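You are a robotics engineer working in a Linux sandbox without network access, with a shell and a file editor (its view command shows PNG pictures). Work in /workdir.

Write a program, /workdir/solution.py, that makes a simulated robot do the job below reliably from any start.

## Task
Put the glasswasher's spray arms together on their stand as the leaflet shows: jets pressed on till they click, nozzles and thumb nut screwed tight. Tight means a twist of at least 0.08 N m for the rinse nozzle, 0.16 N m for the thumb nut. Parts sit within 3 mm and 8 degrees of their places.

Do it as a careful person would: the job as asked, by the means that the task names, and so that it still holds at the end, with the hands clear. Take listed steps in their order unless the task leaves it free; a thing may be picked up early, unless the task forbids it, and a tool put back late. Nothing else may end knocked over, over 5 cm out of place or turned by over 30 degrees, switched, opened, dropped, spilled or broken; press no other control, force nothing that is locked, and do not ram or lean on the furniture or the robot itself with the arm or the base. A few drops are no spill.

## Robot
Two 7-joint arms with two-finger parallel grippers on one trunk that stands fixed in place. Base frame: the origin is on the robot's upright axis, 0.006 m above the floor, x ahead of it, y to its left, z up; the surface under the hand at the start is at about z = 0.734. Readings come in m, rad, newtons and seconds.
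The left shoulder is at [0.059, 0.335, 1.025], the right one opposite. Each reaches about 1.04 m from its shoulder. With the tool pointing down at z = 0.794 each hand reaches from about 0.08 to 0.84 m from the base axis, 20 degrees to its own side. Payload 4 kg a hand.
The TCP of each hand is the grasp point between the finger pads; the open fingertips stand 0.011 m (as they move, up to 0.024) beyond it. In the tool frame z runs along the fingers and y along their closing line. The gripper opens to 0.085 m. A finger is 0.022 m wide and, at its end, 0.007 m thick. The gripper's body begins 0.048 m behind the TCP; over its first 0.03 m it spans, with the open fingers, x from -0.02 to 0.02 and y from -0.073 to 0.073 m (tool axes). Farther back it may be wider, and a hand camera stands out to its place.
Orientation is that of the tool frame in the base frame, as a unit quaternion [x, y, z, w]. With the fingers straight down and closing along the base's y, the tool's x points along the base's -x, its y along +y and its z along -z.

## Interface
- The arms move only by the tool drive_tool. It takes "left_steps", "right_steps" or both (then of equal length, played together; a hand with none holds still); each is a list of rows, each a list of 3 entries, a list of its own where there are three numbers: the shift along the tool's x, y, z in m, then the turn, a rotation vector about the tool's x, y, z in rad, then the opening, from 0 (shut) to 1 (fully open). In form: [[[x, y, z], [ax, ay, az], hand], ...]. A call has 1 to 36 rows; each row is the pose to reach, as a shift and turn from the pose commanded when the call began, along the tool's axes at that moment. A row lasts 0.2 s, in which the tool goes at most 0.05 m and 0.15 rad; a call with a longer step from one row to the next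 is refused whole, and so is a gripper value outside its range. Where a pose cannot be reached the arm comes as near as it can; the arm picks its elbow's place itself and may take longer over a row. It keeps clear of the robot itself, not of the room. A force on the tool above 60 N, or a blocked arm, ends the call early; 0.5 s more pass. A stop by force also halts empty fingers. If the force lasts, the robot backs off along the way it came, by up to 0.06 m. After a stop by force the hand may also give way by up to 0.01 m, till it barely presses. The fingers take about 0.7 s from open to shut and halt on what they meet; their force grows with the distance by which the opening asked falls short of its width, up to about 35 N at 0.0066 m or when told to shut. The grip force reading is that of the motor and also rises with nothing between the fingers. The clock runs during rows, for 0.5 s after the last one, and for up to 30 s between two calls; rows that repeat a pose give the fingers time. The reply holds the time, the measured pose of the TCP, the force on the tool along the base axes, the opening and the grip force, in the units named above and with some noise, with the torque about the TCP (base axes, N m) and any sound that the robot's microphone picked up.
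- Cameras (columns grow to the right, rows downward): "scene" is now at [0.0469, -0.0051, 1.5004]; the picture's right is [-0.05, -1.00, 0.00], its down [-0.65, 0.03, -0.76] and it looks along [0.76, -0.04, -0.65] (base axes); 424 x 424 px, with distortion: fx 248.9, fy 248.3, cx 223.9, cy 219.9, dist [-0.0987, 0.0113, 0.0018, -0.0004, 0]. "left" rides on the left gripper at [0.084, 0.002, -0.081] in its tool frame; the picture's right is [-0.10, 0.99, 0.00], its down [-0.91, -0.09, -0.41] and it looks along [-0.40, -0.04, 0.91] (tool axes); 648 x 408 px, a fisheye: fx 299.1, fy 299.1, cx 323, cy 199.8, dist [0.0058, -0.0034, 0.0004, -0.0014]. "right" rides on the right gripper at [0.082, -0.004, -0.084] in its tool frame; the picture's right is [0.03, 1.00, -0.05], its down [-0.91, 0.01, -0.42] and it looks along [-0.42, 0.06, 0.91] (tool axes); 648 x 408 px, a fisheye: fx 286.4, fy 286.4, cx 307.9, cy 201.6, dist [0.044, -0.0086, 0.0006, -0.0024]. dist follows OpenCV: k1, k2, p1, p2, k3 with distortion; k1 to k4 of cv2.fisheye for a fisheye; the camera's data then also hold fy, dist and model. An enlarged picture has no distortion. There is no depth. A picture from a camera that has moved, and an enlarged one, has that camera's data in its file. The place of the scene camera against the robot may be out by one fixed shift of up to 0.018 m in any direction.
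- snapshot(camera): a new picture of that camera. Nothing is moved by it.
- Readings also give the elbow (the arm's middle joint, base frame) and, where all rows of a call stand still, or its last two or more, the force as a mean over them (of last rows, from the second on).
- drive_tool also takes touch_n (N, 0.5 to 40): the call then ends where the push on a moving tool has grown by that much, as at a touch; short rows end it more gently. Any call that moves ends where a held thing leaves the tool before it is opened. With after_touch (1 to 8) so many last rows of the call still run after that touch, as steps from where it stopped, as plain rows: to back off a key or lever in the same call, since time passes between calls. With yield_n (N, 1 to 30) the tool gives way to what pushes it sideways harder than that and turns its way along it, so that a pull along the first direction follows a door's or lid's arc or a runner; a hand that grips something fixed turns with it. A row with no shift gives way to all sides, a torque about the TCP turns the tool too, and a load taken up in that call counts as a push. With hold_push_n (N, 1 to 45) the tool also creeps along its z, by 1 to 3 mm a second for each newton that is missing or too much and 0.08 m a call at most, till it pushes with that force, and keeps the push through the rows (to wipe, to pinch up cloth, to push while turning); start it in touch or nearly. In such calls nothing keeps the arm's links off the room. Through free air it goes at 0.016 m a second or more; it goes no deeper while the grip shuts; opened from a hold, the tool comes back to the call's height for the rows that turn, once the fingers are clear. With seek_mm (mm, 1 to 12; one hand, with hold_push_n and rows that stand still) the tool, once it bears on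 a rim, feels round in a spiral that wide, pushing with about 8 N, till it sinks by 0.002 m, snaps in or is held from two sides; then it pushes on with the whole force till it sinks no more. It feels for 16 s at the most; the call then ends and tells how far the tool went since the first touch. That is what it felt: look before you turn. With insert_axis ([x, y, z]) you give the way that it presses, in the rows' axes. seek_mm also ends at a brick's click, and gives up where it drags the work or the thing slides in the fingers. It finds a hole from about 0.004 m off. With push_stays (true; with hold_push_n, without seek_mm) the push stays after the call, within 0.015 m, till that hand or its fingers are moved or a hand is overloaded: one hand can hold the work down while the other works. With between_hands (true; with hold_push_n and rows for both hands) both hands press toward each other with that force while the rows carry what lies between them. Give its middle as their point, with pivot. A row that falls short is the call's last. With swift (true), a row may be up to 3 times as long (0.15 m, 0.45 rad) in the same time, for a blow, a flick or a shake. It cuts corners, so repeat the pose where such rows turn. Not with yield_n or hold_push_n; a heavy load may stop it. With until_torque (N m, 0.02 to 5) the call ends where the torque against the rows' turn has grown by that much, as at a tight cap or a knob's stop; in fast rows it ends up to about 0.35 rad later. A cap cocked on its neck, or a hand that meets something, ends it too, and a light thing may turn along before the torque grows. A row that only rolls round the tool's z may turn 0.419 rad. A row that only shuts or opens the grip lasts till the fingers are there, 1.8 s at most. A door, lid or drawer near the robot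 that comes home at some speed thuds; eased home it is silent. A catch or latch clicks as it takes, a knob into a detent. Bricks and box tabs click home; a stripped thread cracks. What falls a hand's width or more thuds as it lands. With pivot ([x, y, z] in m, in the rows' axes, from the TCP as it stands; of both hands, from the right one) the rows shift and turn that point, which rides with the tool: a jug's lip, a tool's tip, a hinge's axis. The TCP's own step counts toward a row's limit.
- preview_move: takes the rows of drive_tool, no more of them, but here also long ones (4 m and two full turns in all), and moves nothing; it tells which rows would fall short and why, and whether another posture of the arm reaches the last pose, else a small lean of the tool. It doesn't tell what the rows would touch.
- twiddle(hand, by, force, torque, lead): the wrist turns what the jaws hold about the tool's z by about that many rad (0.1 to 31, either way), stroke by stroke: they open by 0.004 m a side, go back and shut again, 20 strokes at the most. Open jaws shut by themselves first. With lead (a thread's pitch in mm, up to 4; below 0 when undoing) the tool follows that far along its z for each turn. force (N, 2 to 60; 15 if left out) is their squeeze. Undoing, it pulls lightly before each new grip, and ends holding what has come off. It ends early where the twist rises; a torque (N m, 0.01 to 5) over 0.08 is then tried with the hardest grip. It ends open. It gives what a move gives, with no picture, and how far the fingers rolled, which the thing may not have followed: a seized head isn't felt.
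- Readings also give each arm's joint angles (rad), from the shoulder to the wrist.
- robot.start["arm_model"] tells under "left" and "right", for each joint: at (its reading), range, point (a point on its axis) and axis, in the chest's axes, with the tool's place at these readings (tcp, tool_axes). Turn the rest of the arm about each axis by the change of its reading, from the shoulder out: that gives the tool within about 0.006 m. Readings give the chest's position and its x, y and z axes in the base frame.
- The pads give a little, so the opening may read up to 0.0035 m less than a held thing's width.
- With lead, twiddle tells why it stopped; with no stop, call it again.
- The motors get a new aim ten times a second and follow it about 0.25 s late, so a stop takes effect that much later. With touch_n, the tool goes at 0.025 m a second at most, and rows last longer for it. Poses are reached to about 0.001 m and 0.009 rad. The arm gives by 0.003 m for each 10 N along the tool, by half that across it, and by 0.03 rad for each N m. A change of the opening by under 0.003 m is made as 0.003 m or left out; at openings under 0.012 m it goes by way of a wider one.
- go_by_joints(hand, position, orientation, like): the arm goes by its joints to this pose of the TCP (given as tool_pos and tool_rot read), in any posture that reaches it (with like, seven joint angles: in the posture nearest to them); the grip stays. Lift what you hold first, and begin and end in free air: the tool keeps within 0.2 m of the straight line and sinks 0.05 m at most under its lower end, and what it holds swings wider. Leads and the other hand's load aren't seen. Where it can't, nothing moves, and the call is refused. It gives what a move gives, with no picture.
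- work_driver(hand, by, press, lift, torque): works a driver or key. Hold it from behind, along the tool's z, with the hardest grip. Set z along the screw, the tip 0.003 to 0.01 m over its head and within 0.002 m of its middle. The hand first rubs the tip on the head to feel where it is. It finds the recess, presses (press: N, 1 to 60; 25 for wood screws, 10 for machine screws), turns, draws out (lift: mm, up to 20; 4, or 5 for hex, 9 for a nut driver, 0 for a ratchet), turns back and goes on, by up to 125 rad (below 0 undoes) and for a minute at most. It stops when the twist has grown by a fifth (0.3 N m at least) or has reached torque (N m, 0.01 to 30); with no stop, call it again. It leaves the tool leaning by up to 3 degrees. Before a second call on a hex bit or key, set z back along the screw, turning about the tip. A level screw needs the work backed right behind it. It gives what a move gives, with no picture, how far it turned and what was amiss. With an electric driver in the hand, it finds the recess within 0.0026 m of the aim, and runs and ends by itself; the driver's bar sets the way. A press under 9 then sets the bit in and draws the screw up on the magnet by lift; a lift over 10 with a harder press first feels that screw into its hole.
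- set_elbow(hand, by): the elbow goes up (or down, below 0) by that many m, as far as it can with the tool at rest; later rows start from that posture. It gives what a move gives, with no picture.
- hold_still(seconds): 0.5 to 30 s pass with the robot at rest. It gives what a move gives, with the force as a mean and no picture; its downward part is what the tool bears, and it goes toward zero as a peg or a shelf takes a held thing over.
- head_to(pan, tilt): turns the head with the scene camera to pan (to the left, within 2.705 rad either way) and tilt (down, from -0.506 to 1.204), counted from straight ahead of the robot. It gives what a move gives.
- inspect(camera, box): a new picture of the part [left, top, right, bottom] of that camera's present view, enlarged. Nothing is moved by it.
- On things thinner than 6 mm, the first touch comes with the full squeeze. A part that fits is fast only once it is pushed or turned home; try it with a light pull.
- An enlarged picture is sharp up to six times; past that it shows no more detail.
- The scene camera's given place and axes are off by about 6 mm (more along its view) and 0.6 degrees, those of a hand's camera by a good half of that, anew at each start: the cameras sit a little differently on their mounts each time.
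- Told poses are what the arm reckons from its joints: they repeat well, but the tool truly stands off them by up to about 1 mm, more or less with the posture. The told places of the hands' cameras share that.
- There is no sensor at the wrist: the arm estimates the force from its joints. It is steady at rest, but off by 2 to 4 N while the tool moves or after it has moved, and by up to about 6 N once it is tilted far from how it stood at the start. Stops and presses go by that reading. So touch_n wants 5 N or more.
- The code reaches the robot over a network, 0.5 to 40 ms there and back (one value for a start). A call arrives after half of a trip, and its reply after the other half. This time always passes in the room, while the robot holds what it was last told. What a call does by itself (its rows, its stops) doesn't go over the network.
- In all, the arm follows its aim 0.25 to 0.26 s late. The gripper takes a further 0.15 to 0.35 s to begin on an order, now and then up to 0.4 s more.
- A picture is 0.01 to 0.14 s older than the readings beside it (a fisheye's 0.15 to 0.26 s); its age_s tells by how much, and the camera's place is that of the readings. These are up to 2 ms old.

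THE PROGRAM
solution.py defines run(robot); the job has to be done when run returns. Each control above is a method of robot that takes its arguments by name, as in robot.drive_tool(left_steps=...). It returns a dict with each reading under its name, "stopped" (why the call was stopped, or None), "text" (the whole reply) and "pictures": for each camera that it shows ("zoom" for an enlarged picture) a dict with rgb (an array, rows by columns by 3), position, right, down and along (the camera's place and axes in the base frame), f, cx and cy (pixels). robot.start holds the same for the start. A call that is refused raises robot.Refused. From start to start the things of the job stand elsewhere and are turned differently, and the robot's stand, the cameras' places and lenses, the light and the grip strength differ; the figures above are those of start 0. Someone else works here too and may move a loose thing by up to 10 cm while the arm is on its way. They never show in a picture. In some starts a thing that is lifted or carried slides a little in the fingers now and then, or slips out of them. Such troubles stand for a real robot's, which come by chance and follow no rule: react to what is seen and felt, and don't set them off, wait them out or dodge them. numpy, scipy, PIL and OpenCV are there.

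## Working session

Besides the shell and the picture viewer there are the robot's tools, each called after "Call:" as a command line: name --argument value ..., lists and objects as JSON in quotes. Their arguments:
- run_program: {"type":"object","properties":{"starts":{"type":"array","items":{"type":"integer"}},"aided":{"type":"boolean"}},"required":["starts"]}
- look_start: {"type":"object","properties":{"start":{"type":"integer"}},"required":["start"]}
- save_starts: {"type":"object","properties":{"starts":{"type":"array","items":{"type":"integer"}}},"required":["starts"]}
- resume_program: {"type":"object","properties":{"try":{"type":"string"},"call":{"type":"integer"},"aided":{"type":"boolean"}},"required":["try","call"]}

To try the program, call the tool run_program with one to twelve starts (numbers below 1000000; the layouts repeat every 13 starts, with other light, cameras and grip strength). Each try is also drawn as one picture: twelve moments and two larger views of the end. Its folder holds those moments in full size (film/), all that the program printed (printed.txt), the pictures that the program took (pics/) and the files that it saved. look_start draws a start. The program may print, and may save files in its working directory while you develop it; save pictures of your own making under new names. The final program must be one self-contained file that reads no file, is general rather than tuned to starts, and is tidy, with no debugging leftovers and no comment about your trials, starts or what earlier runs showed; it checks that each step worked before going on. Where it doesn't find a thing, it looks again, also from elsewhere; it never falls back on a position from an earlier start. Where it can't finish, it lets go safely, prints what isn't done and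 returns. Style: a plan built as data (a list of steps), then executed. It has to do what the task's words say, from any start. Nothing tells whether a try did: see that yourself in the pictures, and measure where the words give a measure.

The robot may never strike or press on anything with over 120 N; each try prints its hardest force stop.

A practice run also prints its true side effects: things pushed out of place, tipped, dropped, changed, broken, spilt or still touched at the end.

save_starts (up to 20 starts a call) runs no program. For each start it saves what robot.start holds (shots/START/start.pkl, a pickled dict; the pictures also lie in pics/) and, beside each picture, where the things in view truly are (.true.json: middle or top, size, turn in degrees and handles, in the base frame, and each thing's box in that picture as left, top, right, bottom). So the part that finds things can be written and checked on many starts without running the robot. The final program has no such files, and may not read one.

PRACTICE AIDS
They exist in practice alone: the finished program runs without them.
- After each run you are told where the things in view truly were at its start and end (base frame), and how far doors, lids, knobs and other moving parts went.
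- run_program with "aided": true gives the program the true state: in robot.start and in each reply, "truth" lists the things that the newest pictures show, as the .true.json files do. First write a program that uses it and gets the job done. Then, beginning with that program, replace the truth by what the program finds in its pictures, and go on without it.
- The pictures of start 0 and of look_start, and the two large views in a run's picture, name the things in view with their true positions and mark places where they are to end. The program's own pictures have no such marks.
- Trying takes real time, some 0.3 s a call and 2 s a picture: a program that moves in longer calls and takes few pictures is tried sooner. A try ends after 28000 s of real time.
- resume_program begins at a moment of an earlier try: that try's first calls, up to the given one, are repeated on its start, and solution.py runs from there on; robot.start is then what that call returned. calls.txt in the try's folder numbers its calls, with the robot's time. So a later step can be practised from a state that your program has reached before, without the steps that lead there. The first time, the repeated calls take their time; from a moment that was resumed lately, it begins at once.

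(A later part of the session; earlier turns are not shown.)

Call:
run_program --starts '[27,28,29,30,31,32,34,35,36,37,38,39]' --aided true

```text
start 27: the program ran to its end; ended at 1257 s after 595 calls; force stops 0; side effects: none; picture: runs/041_start27/film.png
truly, at the start (base frame, m): spindle stand middle [0.724, -0.079, 0.812], turned -85.0 degrees; bearing bush middle [0.556, -0.307, 0.759], turned 52.0 degrees; wash arm middle [0.679, 0.3, 0.765], turned 169.0 degrees; spacer sleeve middle [0.727, -0.329, 0.767], turned -76.0 degrees; rinse arm middle [0.694, -0.472, 0.763], turned -172.0 degrees; bearing bush middle [0.554, -0.382, 0.759], turned -163.0 degrees; wash jet middle [0.763, 0.207, 0.761], turned -121.0 degrees; wash jet middle [0.671, -0.36, 0.761], turned -62.0 degrees; wash jet middle [0.648, 0.17, 0.761], turned 170.0 degrees; wash jet middle [0.758, 0.141, 0.761], turned 121.0 degrees; rinse nozzle middle [0.658, -0.294, 0.762], turned -162.0 degrees; rinse nozzle middle [0.633, 0.232, 0.762], turned -63.0 degrees; thumb nut middle [0.717, -0.388, 0.762], turned -127.0 degrees; parts tray middle [0.694, 0.234, 0.756], turned -94.0 degrees; parts tray middle [0.68, -0.388, 0.756], turned -84.0 degrees
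truly, at the end (base frame, m): spindle stand middle [0.724, -0.079, 0.812], turned -85.0 degrees; bearing bush middle [0.724, -0.079, 0.856], turned 117.0 degrees; wash arm middle [0.724, -0.08, 0.794], turned 96.0 degrees; spacer sleeve middle [0.724, -0.08, 0.817], turned -49.0 degrees; rinse arm middle [0.724, -0.079, 0.841], turned -175.0 degrees; bearing bush middle [0.724, -0.079, 0.775], turned -144.0 degrees; wash jet middle [0.717, -0.02, 0.807], turned -135.0 degrees; wash jet middle [0.735, -0.19, 0.807], turned -90.0 degrees; wash jet middle [0.73, -0.139, 0.807], turned 158.0 degrees; wash jet middle [0.712, 0.031, 0.807], turned 96.0 degrees; rinse nozzle middle [0.636, -0.088, 0.854], turned 13.0 degrees; rinse nozzle middle [0.811, -0.071, 0.854], turned 19.0 degrees; thumb nut middle [0.724, -0.079, 0.873], turned -157.0 degrees
put on the sleeve: the sleeve is not where it was seen
The spray arms are assembled.

start 28: the program ran to its end; ended at 1322 s after 641 calls; force stops 0; side effects: none; picture: runs/041_start28/film.png
truly, at the start (base frame, m): spindle stand middle [0.699, -0.029, 0.809], turned -96.0 degrees; bearing bush middle [0.786, -0.261, 0.751], turned 75.0 degrees; wash arm middle [0.677, 0.295, 0.758], turned -180.0 degrees; spacer sleeve middle [0.78, -0.196, 0.759], turned 161.0 degrees; rinse arm middle [0.757, -0.384, 0.755], turned -162.0 degrees; bearing bush middle [0.644, -0.327, 0.751], turned 173.0 degrees; wash jet middle [0.733, 0.21, 0.753], turned -114.0 degrees; wash jet middle [0.664, 0.201, 0.753], turned -167.0 degrees; wash jet middle [0.658, 0.124, 0.753], turned 74.0 degrees; wash jet middle [0.755, 0.113, 0.753], turned -55.0 degrees; rinse nozzle middle [0.693, -0.198, 0.755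], turned 6.0 degrees; rinse nozzle middle [0.719, -0.267, 0.755], turned 52.0 degrees; thumb nut middle [0.614, -0.203, 0.754], turned 109.0 degrees; parts tray middle [0.694, 0.22, 0.747], turned -94.0 degrees
truly, at the end (base frame, m): spindle stand middle [0.699, -0.029, 0.809], turned -96.0 degrees; bearing bush middle [0.699, -0.029, 0.858], turned 100.0 degrees; wash arm middle [0.699, -0.03, 0.789], turned 84.0 degrees; spacer sleeve middle [0.699, -0.029, 0.815], turned 176.0 degrees; rinse arm middle [0.699, -0.029, 0.842], turned 174.0 degrees; bearing bush middle [0.699, -0.029, 0.768], turned -161.0 degrees; wash jet middle [0.706, 0.036, 0.804], turned -137.0 degrees; wash jet middle [0.685, -0.151, 0.804], turned 165.0 degrees; wash jet middle [0.691, -0.096, 0.804], turned 5.0 degrees; wash jet middle [0.712, 0.092, 0.804], turned -77.0 degrees; rinse nozzle middle [0.602, -0.019, 0.856], turned -78.0 degrees; rinse nozzle middle [0.795, -0.04, 0.856], turned 48.0 degrees; thumb nut middle [0.699, -0.029, 0.877], turned 98.0 degrees
The spray arms are assembled.

start 29: the program ran to its end; ended at 1285 s after 602 calls; force stops 0; side effects: none; picture: runs/041_start29/film.png
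truly, at the start (base frame, m): spindle stand middle [0.726, -0.132, 0.816], turned -104.0 degrees; bearing bush middle [0.763, -0.37, 0.758], turned -75.0 degrees; wash arm middle [0.699, 0.249, 0.764], turned -158.0 degrees; spacer sleeve middle [0.751, -0.295, 0.766], turned -79.0 degrees; rinse arm middle [0.685, -0.453, 0.762], turned -163.0 degrees; bearing bush middle [0.572, -0.381, 0.758], turned 18.0 degrees; wash jet middle [0.754, 0.162, 0.76], turned -138.0 degrees; wash jet middle [0.641, 0.174, 0.76], turned 94.0 degrees; wash jet middle [0.66, -0.29, 0.76], turned -46.0 degrees; wash jet middle [0.783, 0.104, 0.76], turned -23.0 degrees; rinse nozzle middle [0.683, 0.087, 0.761], turned -134.0 degrees; rinse nozzle middle [0.654, -0.38, 0.761], turned 88.0 degrees; thumb nut middle [0.56, -0.328, 0.761], turned 61.0 degrees; parts tray middle [0.687, -0.391, 0.753], turned -88.0 degrees; parts tray middle [0.704, 0.187, 0.753], turned -87.0 degrees
truly, at the end (base frame, m): spindle stand middle [0.726, -0.132, 0.816], turned -104.0 degrees; bearing bush middle [0.726, -0.132, 0.865], turned -87.0 degrees; wash arm middle [0.726, -0.132, 0.796], turned -105.0 degrees; spacer sleeve middle [0.726, -0.133, 0.822], turned -41.0 degrees; rinse arm middle [0.726, -0.133, 0.849], turned 163.0 degrees; bearing bush middle [0.726, -0.132, 0.775], turned 80.0 degrees; wash jet middle [0.709, -0.196, 0.811], turned -136.0 degrees; wash jet middle [0.744, -0.068, 0.811], turned 82.0 degrees; wash jet middle [0.759, -0.014, 0.811], turned -30.0 degrees; wash jet middle [0.694, -0.25, 0.811], turned -54.0 degrees; rinse nozzle middle [0.633, -0.105, 0.863], turned 0.0 degrees; rinse nozzle middle [0.819, -0.16, 0.863], turned -112.0 degrees; thumb nut middle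 [0.726, -0.132, 0.884], turned 10.0 degrees
The spray arms are assembled.

start 30: the program ran to its end; ended at 1274 s after 586 calls; force stops 0; side effects: none; picture: runs/041_start30/film.png
truly, at the start (base frame, m): spindle stand middle [0.687, -0.054, 0.795], turned -105.0 degrees; bearing bush middle [0.606, -0.309, 0.741], turned -108.0 degrees; wash arm middle [0.651, 0.363, 0.747], turned 168.0 degrees; spacer sleeve middle [0.782, -0.233, 0.748], turned -94.0 degrees; rinse arm middle [0.696, -0.418, 0.745], turned -172.0 degrees; bearing bush middle [0.79, -0.322, 0.741], turned 117.0 degrees; wash jet middle [0.729, 0.288, 0.743], turned 176.0 degrees; wash jet middle [0.644, 0.277, 0.743], turned -27.0 degrees; wash jet middle [0.704, -0.23, 0.743], turned 47.0 degrees; wash jet middle [0.651, 0.243, 0.743], turned 158.0 degrees; rinse nozzle middle [0.702, -0.318, 0.744], turned -124.0 degrees; rinse nozzle middle [0.755, 0.237, 0.744], turned -82.0 degrees; thumb nut middle [0.596, -0.232, 0.744], turned -4.0 degrees; parts tray middle [0.672, 0.312, 0.737], turned -81.0 degrees
truly, at the end (base frame, m): spindle stand middle [0.687, -0.054, 0.795], turned -105.0 degrees; bearing bush middle [0.686, -0.054, 0.757], turned -92.0 degrees; wash arm middle [0.686, -0.054, 0.776], turned 76.0 degrees; spacer sleeve middle [0.687, -0.054, 0.801], turned -113.0 degrees; rinse arm middle [0.687, -0.054, 0.825], turned 165.0 degrees; bearing bush middle [0.687, -0.054, 0.841], turned 133.0 degrees; wash jet middle [0.702, 0.006, 0.79], turned 130.0 degrees; wash jet middle [0.659, -0.165, 0.79], turned -13.0 degrees; wash jet middle [0.714, 0.057, 0.79], turned 153.0 degrees; wash jet middle [0.671, -0.114, 0.79], turned 170.0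 degrees; rinse nozzle middle [0.774, -0.077, 0.838], turned 7.0 degrees; rinse nozzle middle [0.599, -0.031, 0.838], turned 22.0 degrees; thumb nut middle [0.687, -0.054, 0.858], turned 152.0 degrees; parts tray middle [0.672, 0.312, 0.737], turned -81.0 degrees
calibrate the hand cameras: the wash arm is not where it was seen
The spray arms are assembled.

start 31: the program ran to its end; ended at 1418 s after 703 calls; force stops 0; side effects: none; picture: runs/041_start31/film.png
truly, at the start (base frame, m): spindle stand middle [0.715, 0.01, 0.815], turned -116.0 degrees; bearing bush middle [0.744, -0.304, 0.76], turned -177.0 degrees; wash arm middle [0.693, 0.401, 0.766], turned -179.0 degrees; spacer sleeve middle [0.743, -0.249, 0.768], turned -36.0 degrees; rinse arm middle [0.671, -0.402, 0.764], turned 179.0 degrees; bearing bush middle [0.593, -0.321, 0.76], turned 163.0 degrees; wash jet middle [0.766, 0.305, 0.762], turned -108.0 degrees; wash jet middle [0.668, 0.269, 0.762], turned 126.0 degrees; wash jet middle [0.648, 0.228, 0.762], turned 131.0 degrees; wash jet middle [0.661, -0.328, 0.762], turned 23.0 degrees; rinse nozzle middle [0.681, -0.227, 0.764], turned -7.0 degrees; rinse nozzle middle [0.758, 0.2, 0.764], turned -11.0 degrees; thumb nut middle [0.57, -0.215, 0.763], turned -39.0 degrees; parts tray middle [0.692, -0.314, 0.757], turned -92.0 degrees; parts tray middle [0.699, 0.314, 0.757], turned -88.0 degrees
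truly, at the end (base frame, m): spindle stand middle [0.715, 0.01, 0.815], turned -116.0 degrees; bearing bush middle [0.715, 0.009, 0.862], turned -160.0 degrees; wash arm middle [0.715, 0.009, 0.796], turned 63.0 degrees; spacer sleeve middle [0.715, 0.009, 0.821], turned 9.0 degrees; rinse arm middle [0.716, 0.009, 0.846], turned 155.0 degrees; bearing bush middle [0.716, 0.01, 0.776], turned -150.0 degrees; wash jet middle [0.767, 0.113, 0.81], turned -121.0 degrees; wash jet middle [0.743, 0.065, 0.81], turned 66.0 degrees; wash jet middle [0.663, -0.095, 0.81], turned 89.0 degrees; wash jet middle [0.687, -0.047, 0.81], turned 22.0 degrees; rinse nozzle middle [0.799, -0.03, 0.859], turned -3.0 degrees; rinse nozzle middle [0.632, 0.048, 0.859], turned 66.0 degrees; thumb nut middle [0.715, 0.01, 0.879], turned 21.0 degrees
The spray arms are assembled.

start 32: the program ran to its end; ended at 1311 s after 629 calls; force stops 0; side effects: none; picture: runs/041_start32/film.png
truly, at the start (base frame, m): spindle stand middle [0.721, -0.096, 0.812], turned -104.0 degrees; bearing bush middle [0.608, -0.265, 0.755], turned 136.0 degrees; wash arm middle [0.745, 0.321, 0.761], turned 177.0 degrees; spacer sleeve middle [0.779, -0.279, 0.763], turned 143.0 degrees; rinse arm middle [0.702, -0.455, 0.759], turned -17.0 degrees; bearing bush middle [0.574, -0.344, 0.755], turned 22.0 degrees; wash jet middle [0.776, 0.183, 0.757], turned 38.0 degrees; wash jet middle [0.68, 0.204, 0.757], turned 150.0 degrees; wash jet middle [0.648, 0.143, 0.757], turned -47.0 degrees; wash jet middle [0.79, 0.132, 0.757], turned -93.0 degrees; rinse nozzle middle [0.652, -0.301, 0.758], turned 34.0 degrees; rinse nozzle middle [0.667, -0.366, 0.758], turned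 -19.0 degrees; thumb nut middle [0.734, -0.371, 0.758], turned 137.0 degrees; parts tray middle [0.731, 0.22, 0.751], turned -101.0 degrees; parts tray middle [0.695, -0.382, 0.751], turned -97.0 degrees
truly, at the end (base frame, m): spindle stand middle [0.721, -0.097, 0.812], turned -104.0 degrees; bearing bush middle [0.722, -0.097, 0.859], turned 78.0 degrees; wash arm middle [0.721, -0.097, 0.792], turned 75.0 degrees; spacer sleeve middle [0.721, -0.097, 0.818], turned 138.0 degrees; rinse arm middle [0.721, -0.097, 0.844], turned -15.0 degrees; bearing bush middle [0.722, -0.097, 0.772], turned 56.0 degrees; wash jet middle [0.738, -0.035, 0.807], turned 22.0 degrees; wash jet middle [0.705, -0.159, 0.807], turned 149.0 degrees; wash jet middle [0.69, -0.212, 0.807], turned -76.0 degrees; wash jet middle [0.752, 0.018, 0.807], turned -75.0 degrees; rinse nozzle middle [0.812, -0.121, 0.857], turned -16.0 degrees; rinse nozzle middle [0.63, -0.072, 0.857], turned -85.0 degrees; thumb nut middle [0.721, -0.097, 0.878], turned 3.0 degrees
The spray arms are assembled.

start 34: the program ran to its end; ended at 1177 s after 551 calls; force stops 0; side effects: none; picture: runs/041_start34/film.png
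truly, at the start (base frame, m): spindle stand middle [0.632, -0.458, 0.816], turned -121.0 degrees; bearing bush middle [0.326, -0.554, 0.76], turned 180.0 degrees; wash arm middle [0.834, -0.162, 0.766], turned 146.0 degrees; spacer sleeve middle [0.446, -0.627, 0.768], turned 122.0 degrees; rinse arm middle [0.318, -0.724, 0.764], turned 162.0 degrees; bearing bush middle [0.405, -0.698, 0.76], turned 115.0 degrees; wash jet middle [0.805, -0.271, 0.762], turned -43.0 degrees; wash jet middle [0.348, -0.643, 0.762], turned 55.0 degrees; wash jet middle [0.377, -0.572, 0.762], turned -118.0 degrees; wash jet middle [0.78, -0.297, 0.762], turned -126.0 degrees; rinse nozzle middle [0.68, -0.254, 0.763], turned 3.0 degrees; rinse nozzle middle [0.748, -0.17, 0.763], turned 153.0 degrees; thumb nut middle [0.281, -0.606, 0.763], turned -39.0 degrees; parts tray middle [0.375, -0.667, 0.756], turned -125.0 degrees; glasswasher arm set leaflet middle [0.682, -0.808, 0.882], turned -126.0 degrees; parts tray middle [0.781, -0.209, 0.756], turned -132.0 degrees
truly, at the end (base frame, m): spindle stand middle [0.632, -0.458, 0.816], turned -121.0 degrees; bearing bush middle [0.632, -0.458, 0.862], turned -134.0 degrees; wash arm middle [0.632, -0.458, 0.797], turned -122.0 degrees; spacer sleeve middle [0.632, -0.458, 0.821], turned 157.0 degrees; rinse arm middle [0.632, -0.458, 0.847], turned 149.0 degrees; bearing bush middle [0.632, -0.458, 0.777], turned 129.0 degrees; wash jet middle [0.57, -0.557, 0.811], turned -102.0 degrees; wash jet middle [0.694, -0.358, 0.811], turned 104.0 degrees; wash jet middle [0.666, -0.404, 0.811], turned -89.0 degrees; wash jet middle [0.599, -0.511, 0.811], turned -140.0 degrees; rinse nozzle middle [0.712, -0.506, 0.86], turned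 -93.0 degrees; rinse nozzle middle [0.552, -0.411, 0.86], turned 91.0 degrees; thumb nut middle [0.632, -0.458, 0.88], turned -150.0 degrees; parts tray middle [0.375, -0.667, 0.756], turned -125.0 degrees
The spray arms are assembled.

start 35: the program ran to its end; ended at 1199 s after 549 calls; force stops 0; side effects: none; picture: runs/041_start35/film.png
truly, at the start (base frame, m): spindle stand middle [0.568, -0.441, 0.808], turned -153.0 degrees; bearing bush middle [0.308, -0.529, 0.75], turned -92.0 degrees; wash arm middle [0.836, -0.176, 0.757], turned 126.0 degrees; spacer sleeve middle [0.421, -0.673, 0.758], turned 140.0 degrees; rinse arm middle [0.277, -0.725, 0.754], turned 141.0 degrees; bearing bush middle [0.248, -0.599, 0.75], turned 55.0 degrees; wash jet middle [0.835, -0.283, 0.752], turned -44.0 degrees; wash jet middle [0.761, -0.234, 0.752], turned -30.0 degrees; wash jet middle [0.759, -0.307, 0.752], turned 161.0 degrees; rinse nozzle middle [0.347, -0.596, 0.754], turned -46.0 degrees; rinse nozzle middle [0.338, -0.653, 0.754], turned 2.0 degrees; thumb nut middle [0.373, -0.692, 0.753], turned 158.0 degrees; parts tray middle [0.334, -0.679, 0.746], turned -131.0 degrees
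truly, at the end (base frame, m): spindle stand middle [0.568, -0.441, 0.808], turned -153.0 degrees; bearing bush middle [0.568, -0.441, 0.856], turned -46.0 degrees; wash arm middle [0.568, -0.441, 0.788], turned -152.0 degrees; spacer sleeve middle [0.568, -0.441, 0.814], turned 145.0 degrees; rinse arm middle [0.568, -0.441, 0.84], turned 117.0 degrees; bearing bush middle [0.568, -0.441, 0.767], turned -129.0 degrees; wash jet middle [0.461, -0.498, 0.803], turned -18.0 degrees; wash jet middle [0.51, -0.472, 0.803], turned -77.0 degrees; wash jet middle [0.675, -0.383, 0.803], turned -69.0 degrees; wash jet middle [0.626, -0.41, 0.803], turned 145.0 degrees; rinse nozzle middle [0.524, -0.355, 0.854], turned 23.0 degrees; rinse nozzle middle [0.611, -0.527, 0.854], turned 87.0 degrees; thumb nut middle [0.568, -0.441, 0.875], turned 137.0 degrees; parts tray middle [0.334, -0.679, 0.746], turned -131.0 degrees
The spray arms are assembled.

start 36: the program ran to its end; ended at 1192 s after 557 calls; force stops 0; side effects: none; picture: runs/041_start36/film.png
truly, at the start (base frame, m): spindle stand middle [0.606, -0.483, 0.811], turned -96.0 degrees; bearing bush middle [0.306, -0.553, 0.755], turned 7.0 degrees; wash arm middle [0.854, -0.155, 0.761], turned 166.0 degrees; spacer sleeve middle [0.48, -0.628, 0.763], turned -60.0 degrees; rinse arm middle [0.327, -0.739, 0.759], turned 153.0 degrees; bearing bush middle [0.445, -0.697, 0.755], turned 103.0 degrees; wash jet middle [0.726, -0.238, 0.757], turned -38.0 degrees; wash jet middle [0.75, -0.185, 0.757], turned -94.0 degrees; wash jet middle [0.347, -0.657, 0.757], turned 39.0 degrees; wash jet middle [0.385, -0.593, 0.757], turned 41.0 degrees; rinse nozzle middle [0.82, -0.276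, 0.758], turned -92.0 degrees; rinse nozzle middle [0.869, -0.226, 0.758], turned 95.0 degrees; thumb nut middle [0.302, -0.613, 0.758], turned -35.0 degrees; parts tray middle [0.811, -0.2, 0.751], turned -120.0 degrees; parts tray middle [0.381, -0.679, 0.751], turned -122.0 degrees
truly, at the end (base frame, m): spindle stand middle [0.606, -0.484, 0.811], turned -96.0 degrees; bearing bush middle [0.606, -0.484, 0.857], turned 16.0 degrees; wash arm middle [0.606, -0.484, 0.791], turned 82.0 degrees; spacer sleeve middle [0.606, -0.484, 0.816], turned 11.0 degrees; rinse arm middle [0.605, -0.484, 0.842], turned 176.0 degrees; wash jet middle [0.615, -0.421, 0.806], turned -90.0 degrees; wash jet middle [0.622, -0.368, 0.806], turned -101.0 degrees; wash jet middle [0.597, -0.547, 0.806], turned 108.0 degrees; wash jet middle [0.589, -0.6, 0.806], turned 47.0 degrees; rinse nozzle middle [0.698, -0.49, 0.855], turned -134.0 degrees; rinse nozzle middle [0.513, -0.477, 0.855], turned 57.0 degrees; thumb nut middle [0.606, -0.484, 0.875], turned 11.0 degrees; parts tray middle [0.381, -0.679, 0.751], turned -122.0 degrees
The spray arms are assembled.

start 37: the program ran to its end; ended at 1256 s after 598 calls; force stops 0; side effects: none; picture: runs/041_start37/film.png
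truly, at the start (base frame, m): spindle stand middle [0.707, -0.096, 0.811], turned -95.0 degrees; bearing bush middle [0.519, -0.38, 0.755], turned -100.0 degrees; wash arm middle [0.699, 0.233, 0.761], turned -20.0 degrees; spacer sleeve middle [0.681, -0.335, 0.763], turned -3.0 degrees; rinse arm middle [0.625, -0.508, 0.759], turned -177.0 degrees; bearing bush middle [0.671, -0.412, 0.755], turned 157.0 degrees; wash jet middle [0.742, 0.148, 0.757], turned 22.0 degrees; wash jet middle [0.667, 0.168, 0.757], turned 156.0 degrees; wash jet middle [0.633, -0.415, 0.757], turned -41.0 degrees; wash jet middle [0.657, 0.092, 0.757], turned 106.0 degrees; rinse nozzle middle [0.609, -0.331, 0.758], turned -129.0 degrees; rinse nozzle middle [0.767, 0.048, 0.758], turned 165.0 degrees; thumb nut middle [0.539, -0.425, 0.758], turned 59.0 degrees; parts tray middle [0.711, 0.158, 0.751], turned -93.0 degrees; parts tray middle [0.635, -0.435, 0.751], turned -86.0 degrees
truly, at the end (base frame, m): spindle stand middle [0.706, -0.096, 0.811], turned -95.0 degrees; bearing bush middle [0.706, -0.096, 0.772], turned 1.0 degrees; wash arm middle [0.706, -0.096, 0.792], turned -94.0 degrees; spacer sleeve middle [0.706, -0.096, 0.817], turned 13.0 degrees; rinse arm middle [0.706, -0.096, 0.843], turned 175.0 degrees; bearing bush middle [0.706, -0.096, 0.859], turned -160.0 degrees; wash jet middle [0.715, 0.022, 0.806], turned 14.0 degrees; wash jet middle [0.711, -0.032, 0.806], turned 134.0 degrees; wash jet middle [0.698, -0.214, 0.806], turned -77.0 degrees; wash jet middle [0.702, -0.16, 0.806], turned 98.0 degrees; rinse nozzle middle [0.8, -0.104, 0.856], turned 6.0 degrees; rinse nozzle middle [0.612, -0.088, 0.856], turned -75.0 degrees; thumb nut middle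 [0.706, -0.096, 0.877], turned -67.0 degrees; parts tray middle [0.635, -0.435, 0.751], turned -86.0 degrees
The spray arms are assembled.

start 38: the program ran to its end; ended at 1221 s after 572 calls; force stops 0; side effects: none; picture: runs/041_start38/film.png
truly, at the start (base frame, m): spindle stand middle [0.72, -0.136, 0.804], turned -116.0 degrees; bearing bush middle [0.558, -0.362, 0.747], turned 103.0 degrees; wash arm middle [0.7, 0.218, 0.754], turned -167.0 degrees; spacer sleeve middle [0.757, -0.325, 0.755], turned -144.0 degrees; rinse arm middle [0.624, -0.499, 0.751], turned -3.0 degrees; bearing bush middle [0.713, -0.409, 0.747], turned -29.0 degrees; wash jet middle [0.646, -0.326, 0.749], turned 116.0 degrees; wash jet middle [0.663, 0.111, 0.749], turned 62.0 degrees; wash jet middle [0.627, -0.381, 0.749], turned 14.0 degrees; wash jet middle [0.784, 0.041, 0.749], turned 170.0 degrees; rinse nozzle middle [0.784, 0.143, 0.751], turned -112.0 degrees; rinse nozzle middle [0.693, 0.068, 0.751], turned -49.0 degrees; thumb nut middle [0.545, -0.303, 0.75], turned 155.0 degrees; parts tray middle [0.662, -0.407, 0.743], turned -103.0 degrees; parts tray middle [0.728, 0.135, 0.743], turned -88.0 degrees
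truly, at the end (base frame, m): spindle stand middle [0.72, -0.136, 0.804], turned -116.0 degrees; bearing bush middle [0.72, -0.136, 0.764], turned 150.0 degrees; wash arm middle [0.72, -0.136, 0.785], turned -116.0 degrees; spacer sleeve middle [0.72, -0.136, 0.81], turned -133.0 degrees; rinse arm middle [0.72, -0.137, 0.836], turned -27.0 degrees; bearing bush middle [0.72, -0.136, 0.852], turned -14.0 degrees; wash jet middle [0.748, -0.077, 0.799], turned 152.0 degrees; wash jet middle [0.692, -0.194, 0.799], turned 31.0 degrees; wash jet middle [0.772, -0.028, 0.799], turned 20.0 degrees; wash jet middle [0.668, -0.244, 0.799], turned 145.0 degrees; rinse nozzle middle [0.635, -0.094, 0.85], turned 131.0 degrees; rinse nozzle middle [0.805, -0.179, 0.85], turned -172.0 degrees; thumb nut middle [0.72, -0.136, 0.87], turned 143.0 degrees; parts tray middle [0.662, -0.407, 0.743], turned -103.0 degrees
The spray arms are assembled.

start 39: the program ran to its end; ended at 1306 s after 610 calls; force stops 0; side effects: none; picture: runs/041_start39/film.png
truly, at the start (base frame, m): spindle stand middle [0.729, -0.067, 0.806], turned -69.0 degrees; bearing bush middle [0.573, -0.329, 0.745], turned -89.0 degrees; wash arm middle [0.743, 0.354, 0.752], turned -10.0 degrees; spacer sleeve middle [0.744, -0.363, 0.754], turned 157.0 degrees; rinse arm middle [0.677, -0.484, 0.749], turned -16.0 degrees; bearing bush middle [0.548, -0.384, 0.745], turned 11.0 degrees; wash jet middle [0.791, 0.259, 0.747], turned 75.0 degrees; wash jet middle [0.689, 0.273, 0.747], turned -137.0 degrees; wash jet middle [0.675, 0.203, 0.747], turned 87.0 degrees; wash jet middle [0.776, 0.178, 0.747], turned 176.0 degrees; rinse nozzle middle [0.655, -0.345,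 0.749], turned 145.0 degrees; rinse nozzle middle [0.632, -0.388, 0.749], turned -6.0 degrees; thumb nut middle [0.718, -0.422, 0.748], turned -159.0 degrees; parts tray middle [0.736, 0.269, 0.741], turned -93.0 degrees
truly, at the end (base frame, m): spindle stand middle [0.729, -0.067, 0.806], turned -69.0 degrees; bearing bush middle [0.729, -0.067, 0.763], turned -22.0 degrees; wash arm middle [0.729, -0.067, 0.785], turned -70.0 degrees; spacer sleeve middle [0.729, -0.067, 0.812], turned -152.0 degrees; rinse arm middle [0.729, -0.067, 0.84], turned 22.0 degrees; bearing bush middle [0.729, -0.067, 0.857], turned 8.0 degrees; wash jet middle [0.685, 0.053, 0.801], turned 0.0 degrees; wash jet middle [0.753, -0.132, 0.801], turned 166.0 degrees; wash jet middle [0.773, -0.187, 0.801], turned 31.0 degrees; wash jet middle [0.705, -0.002, 0.801], turned 131.0 degrees; rinse nozzle middle [0.635, -0.105, 0.854], turned 156.0 degrees; rinse nozzle middle [0.822, -0.028, 0.854], turned 12.0 degrees; thumb nut middle [0.729, -0.067, 0.876], turned 168.0 degrees; parts tray middle [0.673, -0.406, 0.741], turned -95.0 degrees
The spray arms are assembled.
```

```bash
cd /workdir && ls && cat build.py && wc src/*.py
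```

```text
build.py
old
pics
runs
shots
solution.py
src
start0
tmp
#!/usr/bin/env python3
"""build.py [final] [stop=N] [resume=RUN:STEP] [extra=file]"""
import glob,sys,pickle,base64,zlib
a=dict(x.split('=') if '=' in x else (x,1) for x in sys.argv[1:])
s=''.join(open(f).read() for f in sorted(glob.glob('/workdir/src/[a-y]_*.py')))
if 'final' not in a:
    res=None
    if 'resume' in a:
        run,step=a['resume'].split(':'); d=glob.glob(f'/workdir/runs/{run}*')[0]; D=pickle.load(open(d+'/rec.pkl','rb')); n,st=D['states'][int(step)]; tot=int(open(d+'/calls.txt').read().strip().split('\n')[-1].split()[0])
        res=(int(step),base64.b64encode(zlib.compress(pickle.dumps(st))).decode()); print('resume',d.split('/')[-1],'call',n+tot-(len(D['rec'])-1))
    s+=open('/workdir/src/z_dev.py').read()+f"_STOP={a.get('stop')}\n_RESUME={res!r}\n"
    if 'extra' in a: s+=open(a['extra']).read()
open('/workdir/solution.py','w').write(s); compile(s,'solution.py','exec'); print(len(s.split('\n')),'lines')
   124    430   3479 src/a_base.py
   165   1008   7441 src/b_shapes.py
   139    870   6147 src/c_kit.py
   216   1363  10762 src/d_vision.py
   358   2003  17154 src/e_arm.py
   259   1871  14547 src/f_bench.py
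   399   2821  22336 src/g_moves.py
   517   3086  26394 src/h_job.py
    51    321   2613 src/i_plan.py
   126    584   8864 src/z_dev.py
  2354  14357 119737 total
```

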